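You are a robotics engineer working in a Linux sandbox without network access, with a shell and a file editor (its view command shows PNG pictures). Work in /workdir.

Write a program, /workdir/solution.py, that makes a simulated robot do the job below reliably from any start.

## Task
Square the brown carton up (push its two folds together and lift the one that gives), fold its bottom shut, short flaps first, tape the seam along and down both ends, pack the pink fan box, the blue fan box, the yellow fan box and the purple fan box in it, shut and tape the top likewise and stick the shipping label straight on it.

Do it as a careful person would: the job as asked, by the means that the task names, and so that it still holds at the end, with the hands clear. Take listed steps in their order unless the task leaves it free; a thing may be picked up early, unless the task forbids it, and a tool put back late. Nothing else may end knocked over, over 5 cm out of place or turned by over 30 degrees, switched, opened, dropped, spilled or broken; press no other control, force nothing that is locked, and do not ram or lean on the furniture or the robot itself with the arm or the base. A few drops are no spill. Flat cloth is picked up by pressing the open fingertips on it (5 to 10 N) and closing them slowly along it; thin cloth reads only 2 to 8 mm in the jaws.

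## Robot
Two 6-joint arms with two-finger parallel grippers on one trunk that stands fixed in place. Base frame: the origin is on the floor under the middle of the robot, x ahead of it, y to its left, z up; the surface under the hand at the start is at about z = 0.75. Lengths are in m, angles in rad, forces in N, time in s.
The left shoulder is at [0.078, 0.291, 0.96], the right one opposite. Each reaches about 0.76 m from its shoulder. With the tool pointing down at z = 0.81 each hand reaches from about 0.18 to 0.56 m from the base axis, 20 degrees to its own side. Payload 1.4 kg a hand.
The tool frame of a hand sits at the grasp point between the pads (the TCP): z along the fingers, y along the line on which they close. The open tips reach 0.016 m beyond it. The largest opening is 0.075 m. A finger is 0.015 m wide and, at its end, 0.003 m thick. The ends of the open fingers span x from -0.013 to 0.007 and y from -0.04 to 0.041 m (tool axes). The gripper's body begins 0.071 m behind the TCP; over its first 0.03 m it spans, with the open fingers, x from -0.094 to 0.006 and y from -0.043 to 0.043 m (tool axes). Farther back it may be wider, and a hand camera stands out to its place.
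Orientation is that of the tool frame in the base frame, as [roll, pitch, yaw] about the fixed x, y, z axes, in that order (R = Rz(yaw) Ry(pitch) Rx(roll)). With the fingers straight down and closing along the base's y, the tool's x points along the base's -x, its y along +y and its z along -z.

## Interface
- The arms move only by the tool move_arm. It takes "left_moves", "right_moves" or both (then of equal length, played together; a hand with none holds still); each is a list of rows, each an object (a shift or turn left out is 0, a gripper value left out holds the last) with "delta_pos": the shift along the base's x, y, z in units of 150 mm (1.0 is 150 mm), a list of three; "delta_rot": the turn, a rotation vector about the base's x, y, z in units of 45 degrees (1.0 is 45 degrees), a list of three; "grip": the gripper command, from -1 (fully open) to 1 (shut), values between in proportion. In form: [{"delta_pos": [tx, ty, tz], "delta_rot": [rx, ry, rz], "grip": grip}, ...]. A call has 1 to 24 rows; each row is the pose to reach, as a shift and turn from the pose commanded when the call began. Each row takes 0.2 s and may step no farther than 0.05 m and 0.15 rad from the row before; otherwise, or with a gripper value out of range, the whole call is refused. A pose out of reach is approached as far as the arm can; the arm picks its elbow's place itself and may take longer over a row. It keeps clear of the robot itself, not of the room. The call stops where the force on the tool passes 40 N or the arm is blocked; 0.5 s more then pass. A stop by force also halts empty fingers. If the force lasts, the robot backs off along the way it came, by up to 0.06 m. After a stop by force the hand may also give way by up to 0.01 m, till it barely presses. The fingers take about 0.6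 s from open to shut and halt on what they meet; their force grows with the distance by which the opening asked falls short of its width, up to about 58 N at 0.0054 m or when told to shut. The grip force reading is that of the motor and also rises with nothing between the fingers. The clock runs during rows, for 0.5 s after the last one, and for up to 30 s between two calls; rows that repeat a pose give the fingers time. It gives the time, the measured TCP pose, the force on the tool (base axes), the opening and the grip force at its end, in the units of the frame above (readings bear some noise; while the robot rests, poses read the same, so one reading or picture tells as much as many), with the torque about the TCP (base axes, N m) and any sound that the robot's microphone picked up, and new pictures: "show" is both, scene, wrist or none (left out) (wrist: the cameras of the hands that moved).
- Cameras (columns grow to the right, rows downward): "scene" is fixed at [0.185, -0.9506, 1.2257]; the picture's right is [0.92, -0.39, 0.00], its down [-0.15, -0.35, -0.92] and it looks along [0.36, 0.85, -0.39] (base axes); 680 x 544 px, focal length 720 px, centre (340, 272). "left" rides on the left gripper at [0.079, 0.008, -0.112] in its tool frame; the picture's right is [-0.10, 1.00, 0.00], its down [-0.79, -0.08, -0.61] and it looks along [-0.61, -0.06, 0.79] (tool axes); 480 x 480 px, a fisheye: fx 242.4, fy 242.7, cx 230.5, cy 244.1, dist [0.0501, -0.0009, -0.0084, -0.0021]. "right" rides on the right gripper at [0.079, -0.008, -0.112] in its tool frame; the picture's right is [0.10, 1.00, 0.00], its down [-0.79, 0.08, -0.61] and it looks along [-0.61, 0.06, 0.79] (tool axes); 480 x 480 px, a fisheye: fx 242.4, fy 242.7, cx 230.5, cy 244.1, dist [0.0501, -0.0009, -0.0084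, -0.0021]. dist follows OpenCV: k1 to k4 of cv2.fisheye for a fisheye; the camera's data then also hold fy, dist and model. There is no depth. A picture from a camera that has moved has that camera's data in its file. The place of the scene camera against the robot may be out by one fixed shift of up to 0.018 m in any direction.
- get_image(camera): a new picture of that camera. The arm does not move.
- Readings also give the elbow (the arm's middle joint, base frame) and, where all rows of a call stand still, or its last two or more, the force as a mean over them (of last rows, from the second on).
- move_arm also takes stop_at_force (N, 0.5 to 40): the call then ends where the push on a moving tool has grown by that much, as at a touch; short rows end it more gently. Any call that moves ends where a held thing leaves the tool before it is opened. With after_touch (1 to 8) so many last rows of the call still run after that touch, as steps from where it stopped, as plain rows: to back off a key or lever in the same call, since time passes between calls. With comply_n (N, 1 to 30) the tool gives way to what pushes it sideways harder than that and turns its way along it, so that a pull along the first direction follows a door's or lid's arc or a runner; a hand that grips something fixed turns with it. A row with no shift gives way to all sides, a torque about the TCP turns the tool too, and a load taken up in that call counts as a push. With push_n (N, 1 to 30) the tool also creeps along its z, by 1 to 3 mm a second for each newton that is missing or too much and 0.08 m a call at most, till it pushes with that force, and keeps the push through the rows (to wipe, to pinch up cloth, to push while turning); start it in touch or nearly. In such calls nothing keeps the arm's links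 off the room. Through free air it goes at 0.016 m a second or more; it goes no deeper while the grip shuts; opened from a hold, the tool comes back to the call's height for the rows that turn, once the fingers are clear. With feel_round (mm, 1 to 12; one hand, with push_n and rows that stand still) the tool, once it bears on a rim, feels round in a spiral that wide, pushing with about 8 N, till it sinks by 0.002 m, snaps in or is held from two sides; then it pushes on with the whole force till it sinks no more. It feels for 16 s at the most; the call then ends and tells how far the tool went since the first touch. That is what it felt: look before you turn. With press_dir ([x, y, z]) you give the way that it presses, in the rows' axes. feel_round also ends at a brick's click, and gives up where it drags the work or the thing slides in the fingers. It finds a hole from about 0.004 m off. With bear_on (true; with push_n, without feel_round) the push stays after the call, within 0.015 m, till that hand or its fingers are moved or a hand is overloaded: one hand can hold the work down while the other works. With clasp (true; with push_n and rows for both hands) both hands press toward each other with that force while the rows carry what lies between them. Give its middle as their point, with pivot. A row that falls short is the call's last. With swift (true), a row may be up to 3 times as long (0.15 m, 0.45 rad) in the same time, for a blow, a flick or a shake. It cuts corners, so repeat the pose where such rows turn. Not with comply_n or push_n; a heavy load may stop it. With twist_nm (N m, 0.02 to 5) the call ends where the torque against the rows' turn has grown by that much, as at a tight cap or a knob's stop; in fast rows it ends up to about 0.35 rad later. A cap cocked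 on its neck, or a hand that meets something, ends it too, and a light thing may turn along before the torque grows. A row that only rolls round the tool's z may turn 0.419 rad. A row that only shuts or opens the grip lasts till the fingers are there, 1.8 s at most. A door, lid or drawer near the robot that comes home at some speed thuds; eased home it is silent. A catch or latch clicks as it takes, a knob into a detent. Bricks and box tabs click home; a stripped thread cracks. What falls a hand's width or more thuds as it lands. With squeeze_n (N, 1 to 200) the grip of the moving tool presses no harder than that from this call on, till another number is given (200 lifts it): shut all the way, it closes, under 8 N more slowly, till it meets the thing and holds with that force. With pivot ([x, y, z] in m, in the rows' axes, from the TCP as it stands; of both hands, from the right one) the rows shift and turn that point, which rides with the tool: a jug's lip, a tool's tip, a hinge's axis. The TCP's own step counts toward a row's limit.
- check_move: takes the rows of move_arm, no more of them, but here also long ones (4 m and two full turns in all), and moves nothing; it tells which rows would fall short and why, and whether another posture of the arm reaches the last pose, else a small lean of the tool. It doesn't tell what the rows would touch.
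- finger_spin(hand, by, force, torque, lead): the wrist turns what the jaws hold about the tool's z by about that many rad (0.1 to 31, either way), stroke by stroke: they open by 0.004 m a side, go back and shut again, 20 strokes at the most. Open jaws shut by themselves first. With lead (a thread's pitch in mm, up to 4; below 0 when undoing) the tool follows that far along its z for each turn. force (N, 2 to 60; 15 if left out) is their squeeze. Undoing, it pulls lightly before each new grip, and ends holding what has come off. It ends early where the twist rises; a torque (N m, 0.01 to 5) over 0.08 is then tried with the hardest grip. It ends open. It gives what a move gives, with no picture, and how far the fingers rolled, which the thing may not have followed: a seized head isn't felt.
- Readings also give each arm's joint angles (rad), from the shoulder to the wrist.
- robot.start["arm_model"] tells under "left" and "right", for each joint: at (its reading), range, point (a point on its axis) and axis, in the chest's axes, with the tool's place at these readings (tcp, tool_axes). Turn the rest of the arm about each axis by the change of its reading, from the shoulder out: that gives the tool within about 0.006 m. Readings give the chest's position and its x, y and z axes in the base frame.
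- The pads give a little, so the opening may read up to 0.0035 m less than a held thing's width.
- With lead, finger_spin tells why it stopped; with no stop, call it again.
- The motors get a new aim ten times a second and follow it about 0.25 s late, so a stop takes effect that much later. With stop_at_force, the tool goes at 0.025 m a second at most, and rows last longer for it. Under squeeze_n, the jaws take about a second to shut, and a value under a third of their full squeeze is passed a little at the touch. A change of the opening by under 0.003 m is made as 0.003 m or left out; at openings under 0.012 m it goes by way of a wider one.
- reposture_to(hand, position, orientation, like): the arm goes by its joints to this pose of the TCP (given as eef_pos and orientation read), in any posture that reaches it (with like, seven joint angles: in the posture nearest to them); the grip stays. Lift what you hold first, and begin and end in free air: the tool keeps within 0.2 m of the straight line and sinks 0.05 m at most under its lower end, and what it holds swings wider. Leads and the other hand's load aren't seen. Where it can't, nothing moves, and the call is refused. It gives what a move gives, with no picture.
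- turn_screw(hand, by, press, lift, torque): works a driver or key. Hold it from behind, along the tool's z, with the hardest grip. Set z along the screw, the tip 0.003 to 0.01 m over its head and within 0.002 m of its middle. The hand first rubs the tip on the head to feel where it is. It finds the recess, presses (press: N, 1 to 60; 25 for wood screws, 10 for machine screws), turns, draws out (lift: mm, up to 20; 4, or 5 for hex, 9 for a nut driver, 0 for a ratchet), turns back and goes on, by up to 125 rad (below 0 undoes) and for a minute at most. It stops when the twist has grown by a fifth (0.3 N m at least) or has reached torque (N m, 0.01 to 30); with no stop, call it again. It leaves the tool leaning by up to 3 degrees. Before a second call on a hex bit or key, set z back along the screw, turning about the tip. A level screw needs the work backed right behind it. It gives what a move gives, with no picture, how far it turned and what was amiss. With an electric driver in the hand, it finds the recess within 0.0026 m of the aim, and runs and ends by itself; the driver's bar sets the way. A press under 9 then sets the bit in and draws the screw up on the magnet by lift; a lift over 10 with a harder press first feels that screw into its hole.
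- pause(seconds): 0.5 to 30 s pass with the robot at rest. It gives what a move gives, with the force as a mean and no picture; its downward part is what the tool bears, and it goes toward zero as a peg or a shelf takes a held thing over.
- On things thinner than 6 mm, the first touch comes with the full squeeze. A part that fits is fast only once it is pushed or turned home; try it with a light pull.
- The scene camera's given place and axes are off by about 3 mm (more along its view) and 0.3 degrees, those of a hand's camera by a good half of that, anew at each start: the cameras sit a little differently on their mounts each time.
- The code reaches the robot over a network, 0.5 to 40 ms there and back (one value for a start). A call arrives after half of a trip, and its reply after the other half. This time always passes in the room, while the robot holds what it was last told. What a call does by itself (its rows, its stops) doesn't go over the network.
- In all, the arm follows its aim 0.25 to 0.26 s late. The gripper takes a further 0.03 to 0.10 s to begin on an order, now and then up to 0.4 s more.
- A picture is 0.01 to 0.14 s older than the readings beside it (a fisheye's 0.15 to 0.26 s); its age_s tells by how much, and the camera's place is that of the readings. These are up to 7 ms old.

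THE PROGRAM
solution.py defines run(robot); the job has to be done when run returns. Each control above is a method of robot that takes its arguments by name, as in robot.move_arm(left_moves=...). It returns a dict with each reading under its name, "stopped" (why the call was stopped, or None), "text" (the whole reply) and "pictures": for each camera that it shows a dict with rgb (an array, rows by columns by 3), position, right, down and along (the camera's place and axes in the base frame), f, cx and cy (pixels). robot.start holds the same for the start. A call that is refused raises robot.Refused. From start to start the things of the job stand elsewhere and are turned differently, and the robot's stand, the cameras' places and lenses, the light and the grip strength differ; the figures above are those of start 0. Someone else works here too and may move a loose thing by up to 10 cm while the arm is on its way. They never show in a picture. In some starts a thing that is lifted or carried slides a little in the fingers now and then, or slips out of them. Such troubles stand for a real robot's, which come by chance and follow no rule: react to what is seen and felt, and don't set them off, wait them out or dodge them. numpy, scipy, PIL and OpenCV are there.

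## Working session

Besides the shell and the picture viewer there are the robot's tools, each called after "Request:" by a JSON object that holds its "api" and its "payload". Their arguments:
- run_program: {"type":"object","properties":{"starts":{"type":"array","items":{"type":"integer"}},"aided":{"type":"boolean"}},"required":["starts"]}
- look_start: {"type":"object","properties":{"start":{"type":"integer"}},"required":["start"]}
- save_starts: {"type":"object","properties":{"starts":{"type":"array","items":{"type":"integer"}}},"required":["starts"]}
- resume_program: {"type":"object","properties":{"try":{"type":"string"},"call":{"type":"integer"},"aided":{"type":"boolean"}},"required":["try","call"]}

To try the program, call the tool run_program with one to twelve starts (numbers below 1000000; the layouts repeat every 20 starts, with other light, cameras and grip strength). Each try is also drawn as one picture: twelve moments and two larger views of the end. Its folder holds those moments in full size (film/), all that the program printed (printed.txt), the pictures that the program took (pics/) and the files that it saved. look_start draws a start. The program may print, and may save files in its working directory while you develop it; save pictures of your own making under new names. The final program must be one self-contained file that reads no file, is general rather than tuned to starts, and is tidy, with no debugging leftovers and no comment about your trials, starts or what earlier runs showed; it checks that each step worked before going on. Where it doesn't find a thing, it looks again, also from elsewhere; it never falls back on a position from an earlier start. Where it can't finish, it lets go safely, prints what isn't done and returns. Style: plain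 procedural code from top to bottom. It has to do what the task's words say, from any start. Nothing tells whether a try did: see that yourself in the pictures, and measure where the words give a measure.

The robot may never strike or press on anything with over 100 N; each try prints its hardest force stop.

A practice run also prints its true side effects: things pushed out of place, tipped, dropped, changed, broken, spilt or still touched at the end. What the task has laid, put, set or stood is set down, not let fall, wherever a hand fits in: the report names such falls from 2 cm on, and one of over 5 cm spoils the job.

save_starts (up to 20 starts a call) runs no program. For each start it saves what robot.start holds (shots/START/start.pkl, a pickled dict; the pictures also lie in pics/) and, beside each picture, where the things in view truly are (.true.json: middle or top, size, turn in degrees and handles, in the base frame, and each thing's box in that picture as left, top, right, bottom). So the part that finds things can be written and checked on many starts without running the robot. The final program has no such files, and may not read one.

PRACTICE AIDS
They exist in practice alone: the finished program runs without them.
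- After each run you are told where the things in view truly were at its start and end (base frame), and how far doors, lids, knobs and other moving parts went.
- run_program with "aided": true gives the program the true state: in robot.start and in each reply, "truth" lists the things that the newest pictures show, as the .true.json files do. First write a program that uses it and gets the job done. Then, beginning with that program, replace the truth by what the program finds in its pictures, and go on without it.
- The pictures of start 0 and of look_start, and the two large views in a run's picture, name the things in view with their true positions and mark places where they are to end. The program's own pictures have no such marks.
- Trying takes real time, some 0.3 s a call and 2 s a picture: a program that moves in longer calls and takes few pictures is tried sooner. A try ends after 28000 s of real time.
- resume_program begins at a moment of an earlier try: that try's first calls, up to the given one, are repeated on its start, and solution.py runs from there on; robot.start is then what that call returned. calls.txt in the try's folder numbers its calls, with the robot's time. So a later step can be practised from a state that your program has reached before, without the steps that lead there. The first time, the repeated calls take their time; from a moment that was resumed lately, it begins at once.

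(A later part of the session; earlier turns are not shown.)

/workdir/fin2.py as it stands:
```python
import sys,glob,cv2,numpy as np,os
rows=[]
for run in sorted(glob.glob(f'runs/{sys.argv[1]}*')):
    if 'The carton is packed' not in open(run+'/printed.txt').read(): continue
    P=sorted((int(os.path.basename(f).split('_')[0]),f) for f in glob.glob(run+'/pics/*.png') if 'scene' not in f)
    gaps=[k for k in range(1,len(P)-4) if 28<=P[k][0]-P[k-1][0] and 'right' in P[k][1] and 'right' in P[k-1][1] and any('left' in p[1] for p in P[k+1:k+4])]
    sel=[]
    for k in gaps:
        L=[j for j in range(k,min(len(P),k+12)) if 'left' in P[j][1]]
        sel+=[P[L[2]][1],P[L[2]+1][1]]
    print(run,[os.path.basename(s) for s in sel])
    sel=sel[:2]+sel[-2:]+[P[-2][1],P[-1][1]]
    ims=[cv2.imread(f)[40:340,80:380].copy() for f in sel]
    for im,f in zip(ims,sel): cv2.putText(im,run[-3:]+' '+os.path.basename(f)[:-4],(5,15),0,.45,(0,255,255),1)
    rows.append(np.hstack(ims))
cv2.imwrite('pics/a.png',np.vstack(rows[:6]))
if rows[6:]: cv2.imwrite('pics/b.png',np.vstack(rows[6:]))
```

View /workdir/pics/a.png

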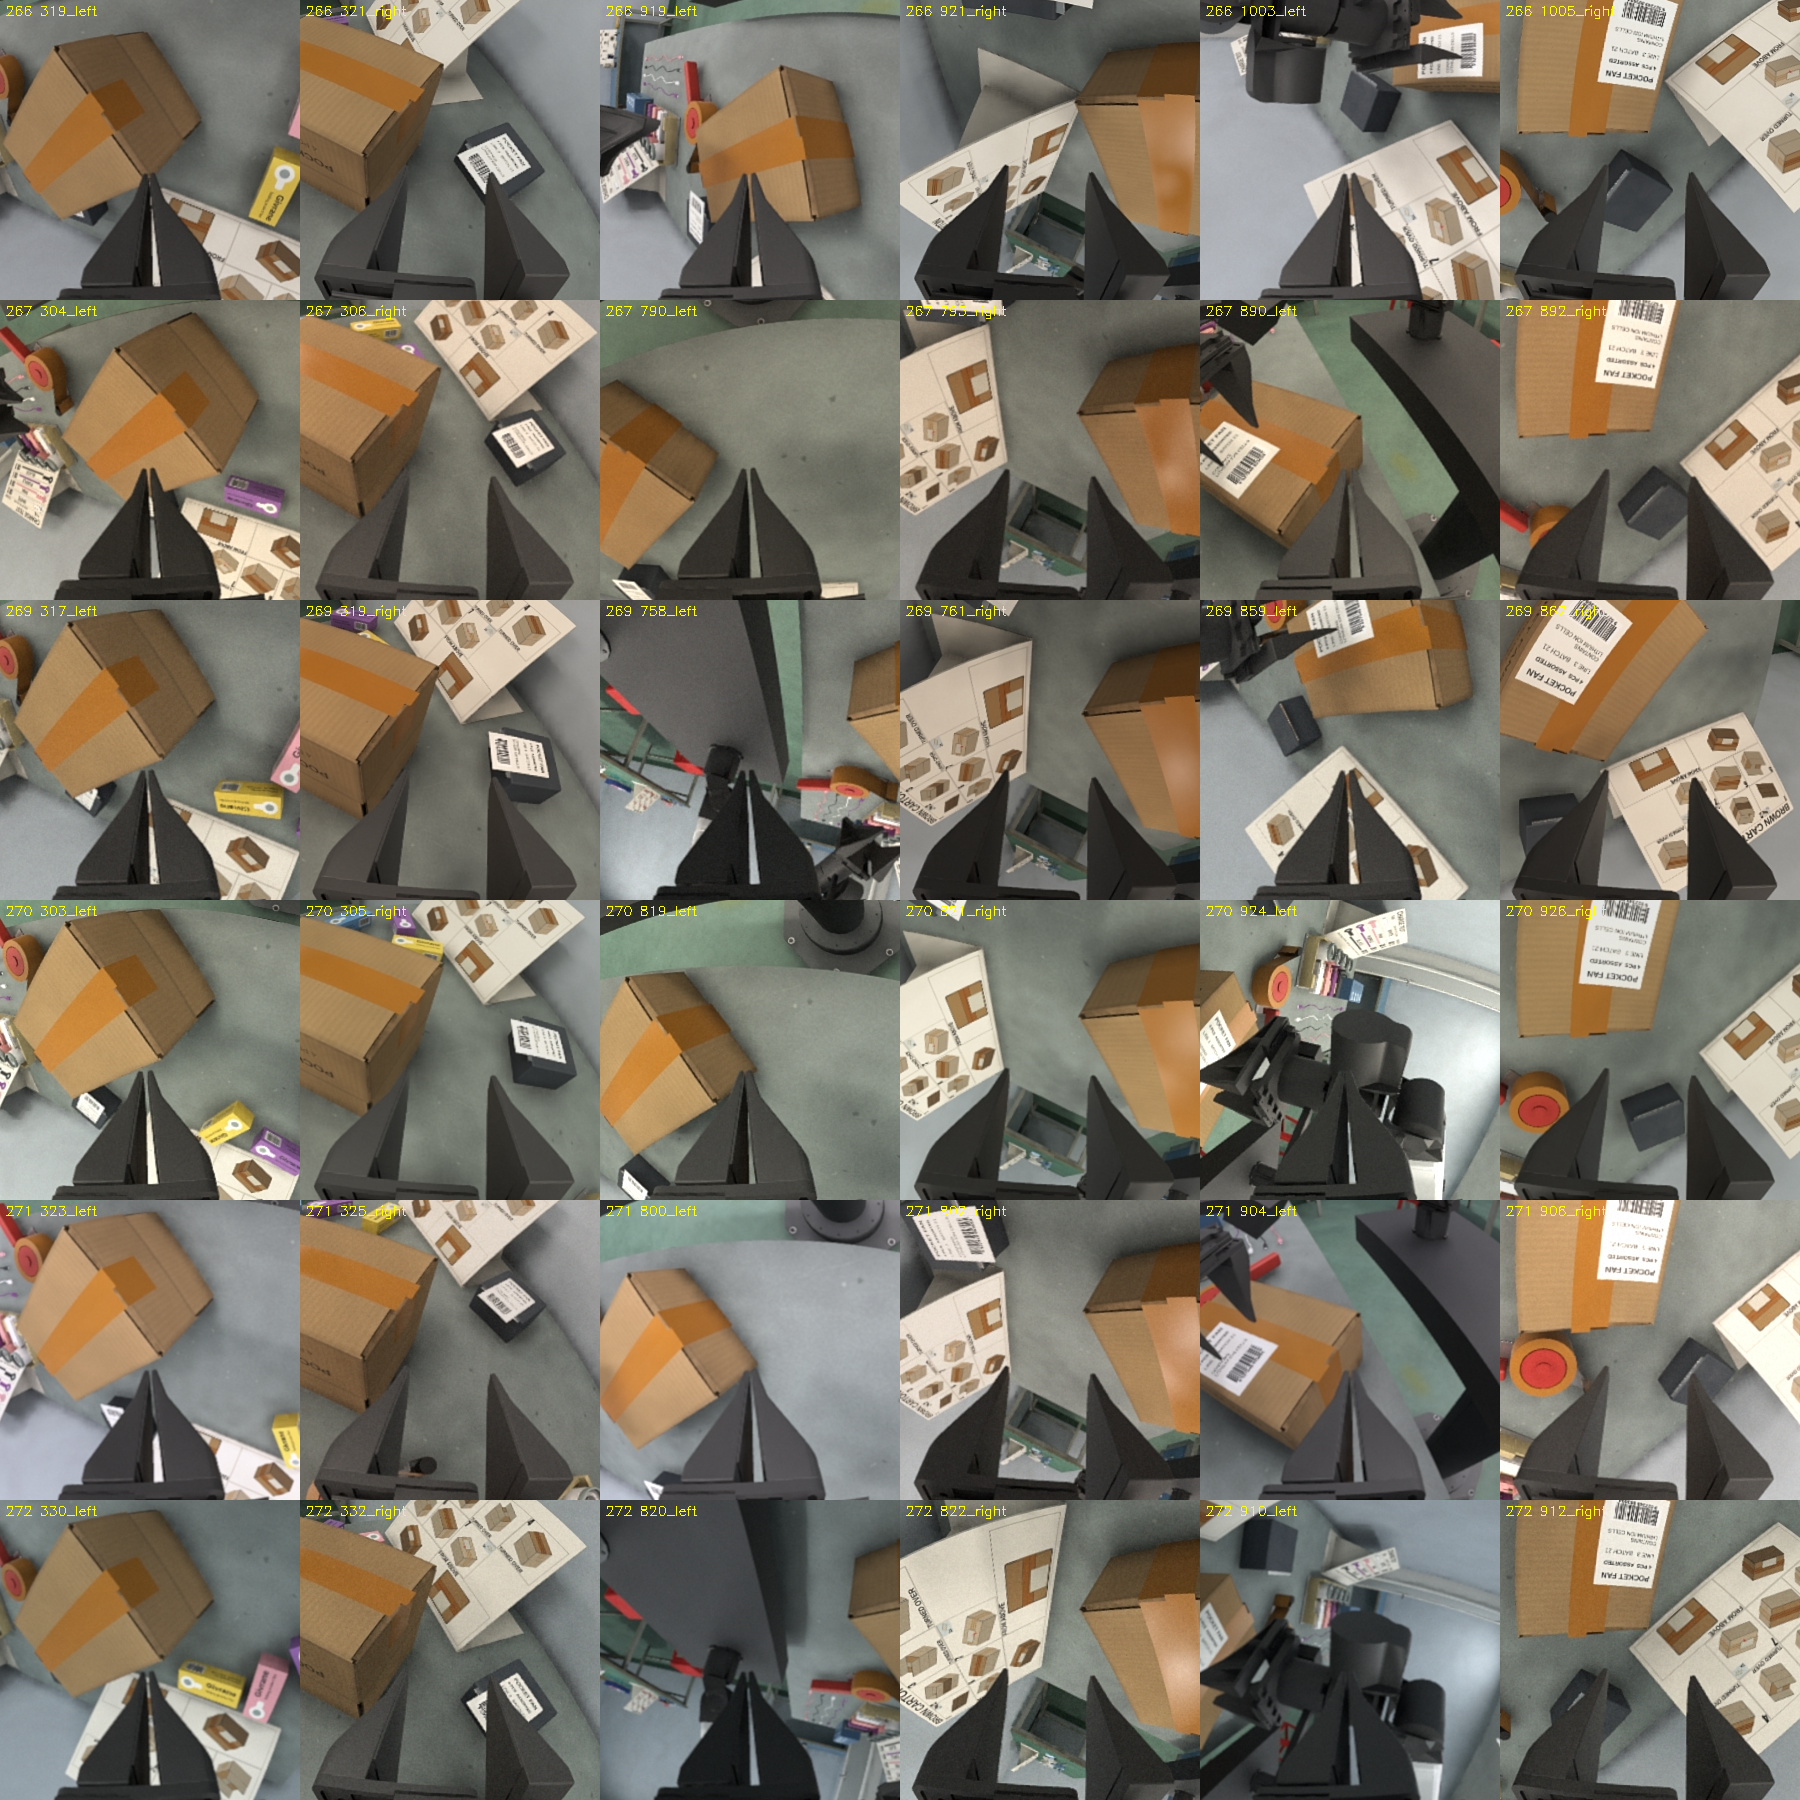

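View /workdir/pics/b.png

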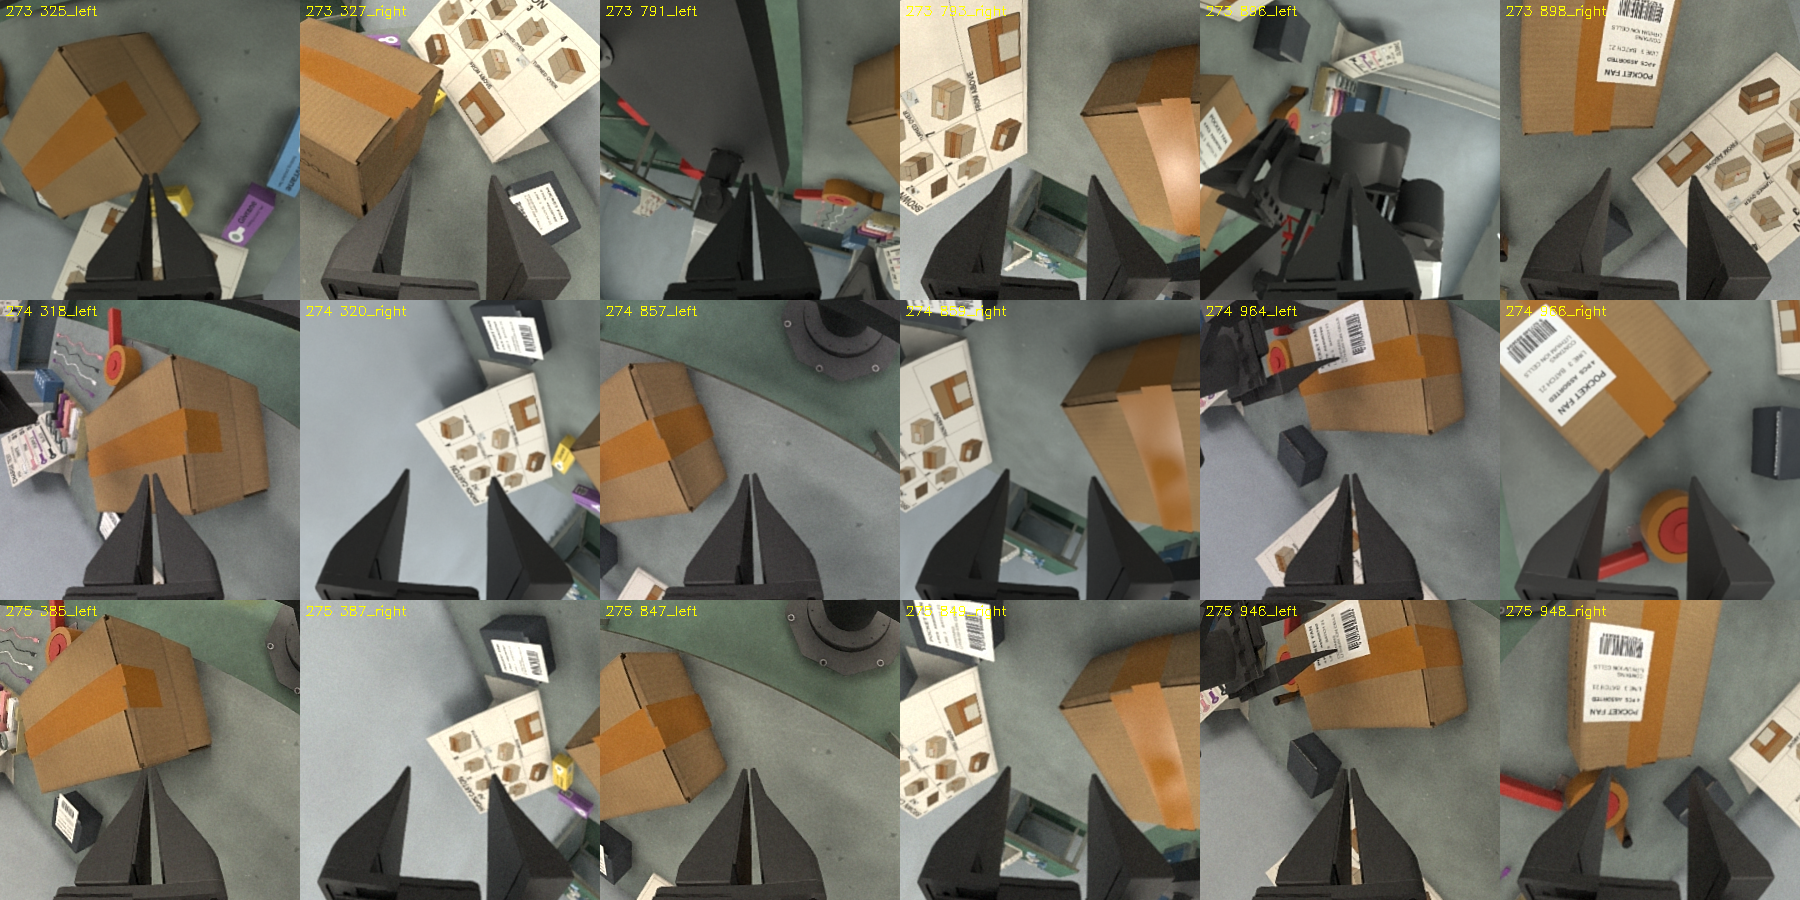

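```bash
cd /workdir && ls runs/085_start268; tail -n 15 runs/085_start268/printed.txt; tail -n 4 runs/085_start268/calls.txt | cut -c1-300; ls runs/085_start268/pics | tail -n 3
```

```text
pics
printed.txt
solution.py
858_left.png
866_left.json
866_left.pngtail: cannot open 'runs/085_start268/calls.txt' for reading: No such file or directory
```

View /workdir/runs/085_start268/pics/866_left.png

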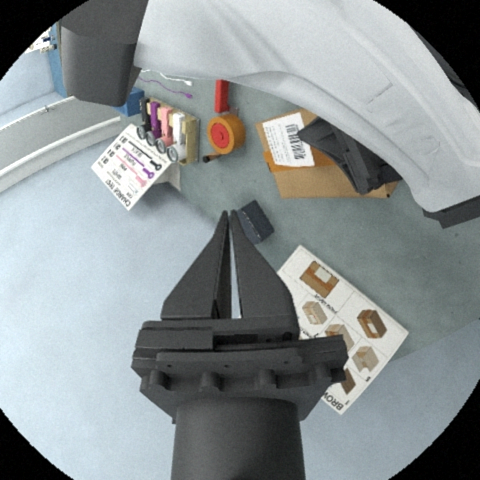

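Request:
{"api": "run_program", "payload": {"starts": [276]}}

```text
start 276: the program ran to its end; ended at 1767 s after 904 calls; force stops 0; side effects: none; picture: runs/086_start276/film.png
truly, at the start (base frame, m): brown carton middle [0.392, -0.031, 0.752], turned -96.0 degrees; pink fan box middle [0.234, 0.123, 0.77], turned 5.0 degrees; brown carton inside top [0.348, -0.026, 0.838], turned -96.0 degrees; blue fan box middle [0.281, 0.212, 0.77], turned 10.0 degrees; yellow fan box middle [0.47, 0.161, 0.77], turned -6.0 degrees; purple fan box middle [0.513, 0.243, 0.77], turned -8.0 degrees; shipping label middle [0.605, -0.374, 0.825], turned -66.0 degrees; brown carton back bottom flap middle [0.281, -0.19, 0.762], turned to 0.0 degrees (shut 90.0, open 0.0); brown carton back wall middle [0.375, -0.2, 0.762], turned to 178.0 degrees (shut 90.0, open 0.0); brown carton front bottom flap middle [0.299, -0.021, 0.752], turned to 0.0 degrees (shut 90.0, open 0.0); brown carton left bottom flap middle [0.306, 0.014, 0.759], turned to 0.0 degrees (shut 90.0, open 0.0); brown carton left wall middle [0.396, 0.004, 0.759], turned to 2.0 degrees (shut 90.0, open 0.0); brown carton back top flap middle [0.468, -0.209, 0.762], turned to 0.0 degrees (shut 90.0, open 0.0); brown carton front top flap middle [0.485, -0.04, 0.752], turned to 0.0 degrees (shut 90.0, open 0.0); brown carton left top flap middle [0.485, -0.005, 0.759], turned to 0.0 degrees (shut 90.0, open 0.0); red tape gun middle [0.321, -0.449, 0.779], turned 11.0 degrees
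truly, at the end (base frame, m): brown carton middle [0.315, -0.216, 0.802], turned 122.0 degrees; brown carton inside top [0.389, -0.17, 0.758], turned 122.0 degrees; shipping label middle [0.419, -0.144, 0.855], turned 33.0 degrees; red tape gun middle [0.316, -0.445, 0.779], turned 12.0 degrees; brown carton left top flap middle [0.428, -0.235, 0.849], turned to 89.8 degrees (shut 90.0, open 0.0); brown carton front top flap middle [0.352, -0.193, 0.853], turned to 90.1 degrees (shut 90.0, open 0.0); brown carton left wall middle [0.452, -0.27, 0.802], turned to 87.7 degrees (shut 90.0, open 0.0); small black plug middle [0.269, -0.714, 0.754], turned 0.0 degrees; small white plug middle [0.313, -0.714, 0.754], turned 0.0 degrees; brown carton front bottom flap middle [0.352, -0.193, 0.752], turned to 90.0 degrees (shut 90.0, open 0.0); small pink plug middle [0.225, -0.714, 0.754], turned 0.0 degrees; small purple plug middle [0.357, -0.714, 0.754], turned 0.0 degrees; brown carton back top flap middle [0.422, -0.141, 0.853], turned to 90.1 degrees (shut 90.0, open 0.0); brown carton right top flap middle [0.346, -0.1, 0.849], turned to 90.5 degrees (shut 90.0, open 0.0); white test fan middle [0.498, -0.71, 0.804], turned -180.0 degrees; label feeder middle [0.629, -0.364, 0.787], turned -66.0 degrees
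truly, parts that move: brown carton back bottom flap turns from 90 (shut) to 0 (open) degrees: 0 at the start, -1.2 to 90.5 on the way, 90 at the end; brown carton back wall turns from 90 (shut) to 0 (open) degrees: 178 at the start, 45 to 178 on the way, 92.3 at the end; brown carton front bottom flap turns from 90 (shut) to 0 (open) degrees: 0 at the start, -0.9 to 90.4 on the way, 90 at the end; brown carton left bottom flap turns from 90 (shut) to 0 (open) degrees: 0 at the start, 0 to 148.9 on the way, 89.7 at the end; brown carton left wall turns from 90 (shut) to 0 (open) degrees: 2 at the start, 2 to 135 on the way, 87.7 at the end; brown carton back top flap turns from 90 (shut) to 0 (open) degrees: 0 at the start, -0.6 to 90.3 on the way, 90.1 at the end; brown carton front top flap turns from 90 (shut) to 0 (open) degrees: 0 at the start, -87.6 to 90.3 on the way, 90.1 at the end; brown carton left top flap turns from 90 (shut) to 0 (open) degrees: 0 at the start, 0 to 97.5 on the way, 89.8 at the end
The carton is packed, taped and labelled.
```

```bash
cd /workdir && cmp solution.py runs/086_start276/solution.py && cmp solution.py runs/085_start266/solution.py && echo same && rm -f pics/a.png && python3 fin2.py 086; cat runs/086_start276/printed.txt; grep -ciE "thud|left the|leaves" runs/086_start276/calls.txt; grep -iE "thud|left the|leaves" runs/086_start276/calls.txt | cut -c1-200
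```

```text
same
runs/086_start276 ['326_left.png', '328_right.png', '861_left.png', '864_right.png']
The carton is packed, taped and labelled.
0
```

View /workdir/pics/a.png

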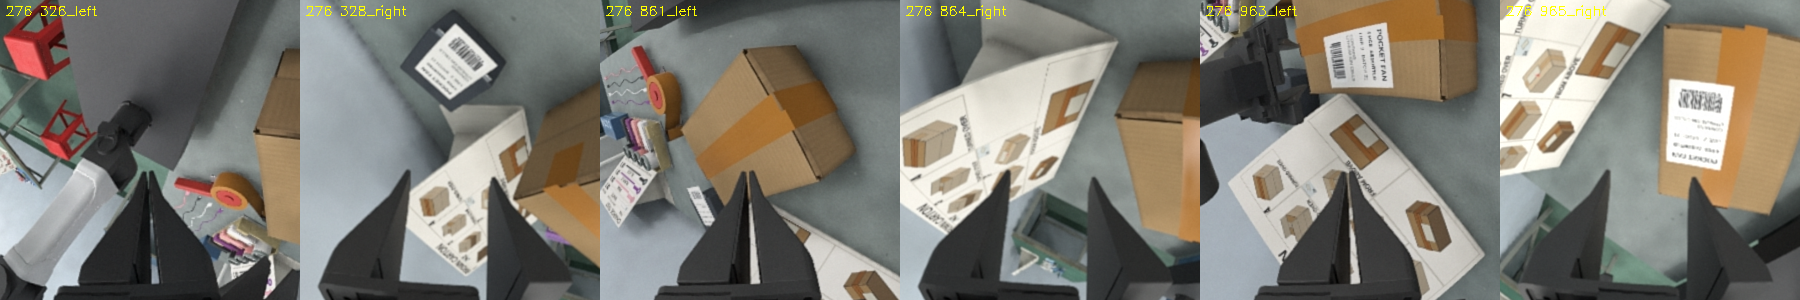

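View /workdir/runs/086_start276/film.png

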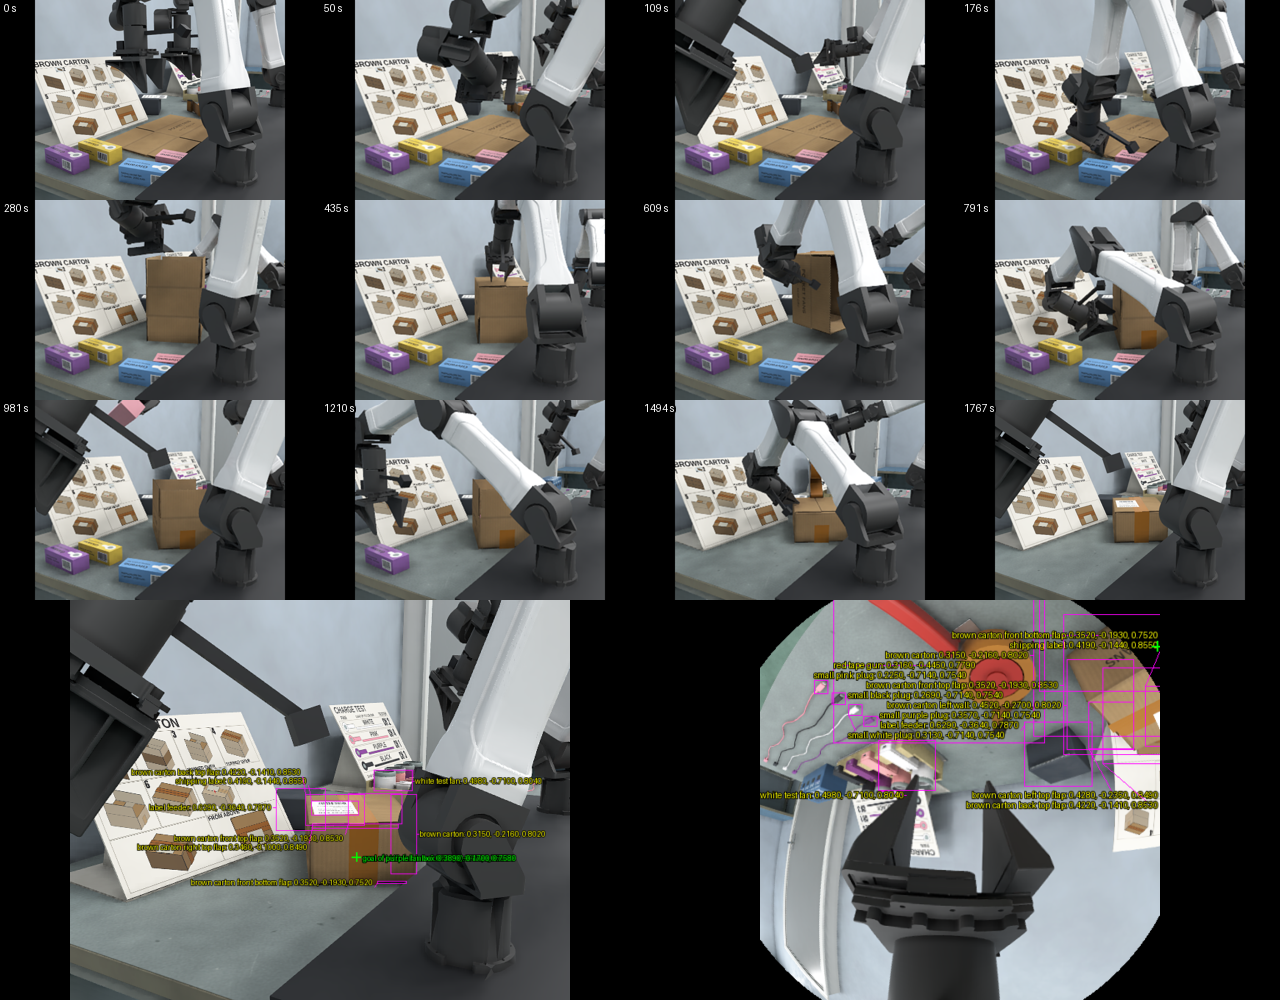

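```bash
cd /workdir && head -n 3 runs/086_start276/calls.txt | cut -c1-200; for r in runs/085_start2* runs/086_start276; do [ -f $r/calls.txt ] && { echo $r; grep -iE "stop" $r/calls.txt | sed -E 's/.*(stopped.*)/\1/' | grep -i stopped | cut -c1-70 | sed -E 's/[0-9.]+/N/g' | sort | uniq -c; }; done
```

```text
1 3.2 s move_arm
2 5.9 s move_arm
3 9.1 s move_arm
runs/085_start266
runs/085_start267
runs/085_start269
runs/085_start270
runs/085_start271
runs/085_start272
runs/085_start273
runs/085_start274
runs/085_start275
runs/086_start276
```

```bash
cd /workdir && ls runs/086_start276; for r in runs/085_start266 runs/085_start272 runs/085_start274 runs/086_start276; do echo "== $r"; cat $r/printed.txt | cut -c1-200; done
```

```text
calls.txt
film
film.png
pics
printed.txt
solution.py
== runs/085_start266
The right hand has lost the purple box.
Trouble: the gun is off its way
The carton is packed, taped and labelled.
== runs/085_start272
The left hand has lost the blue box.
The right hand has lost the purple box.
The carton is packed, taped and labelled.
== runs/085_start274
The right hand has lost the gun.
The left hand has lost the pink box.
The right hand has lost the yellow box.
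The carton is packed, taped and labelled.
== runs/086_start276
The carton is packed, taped and labelled.
```

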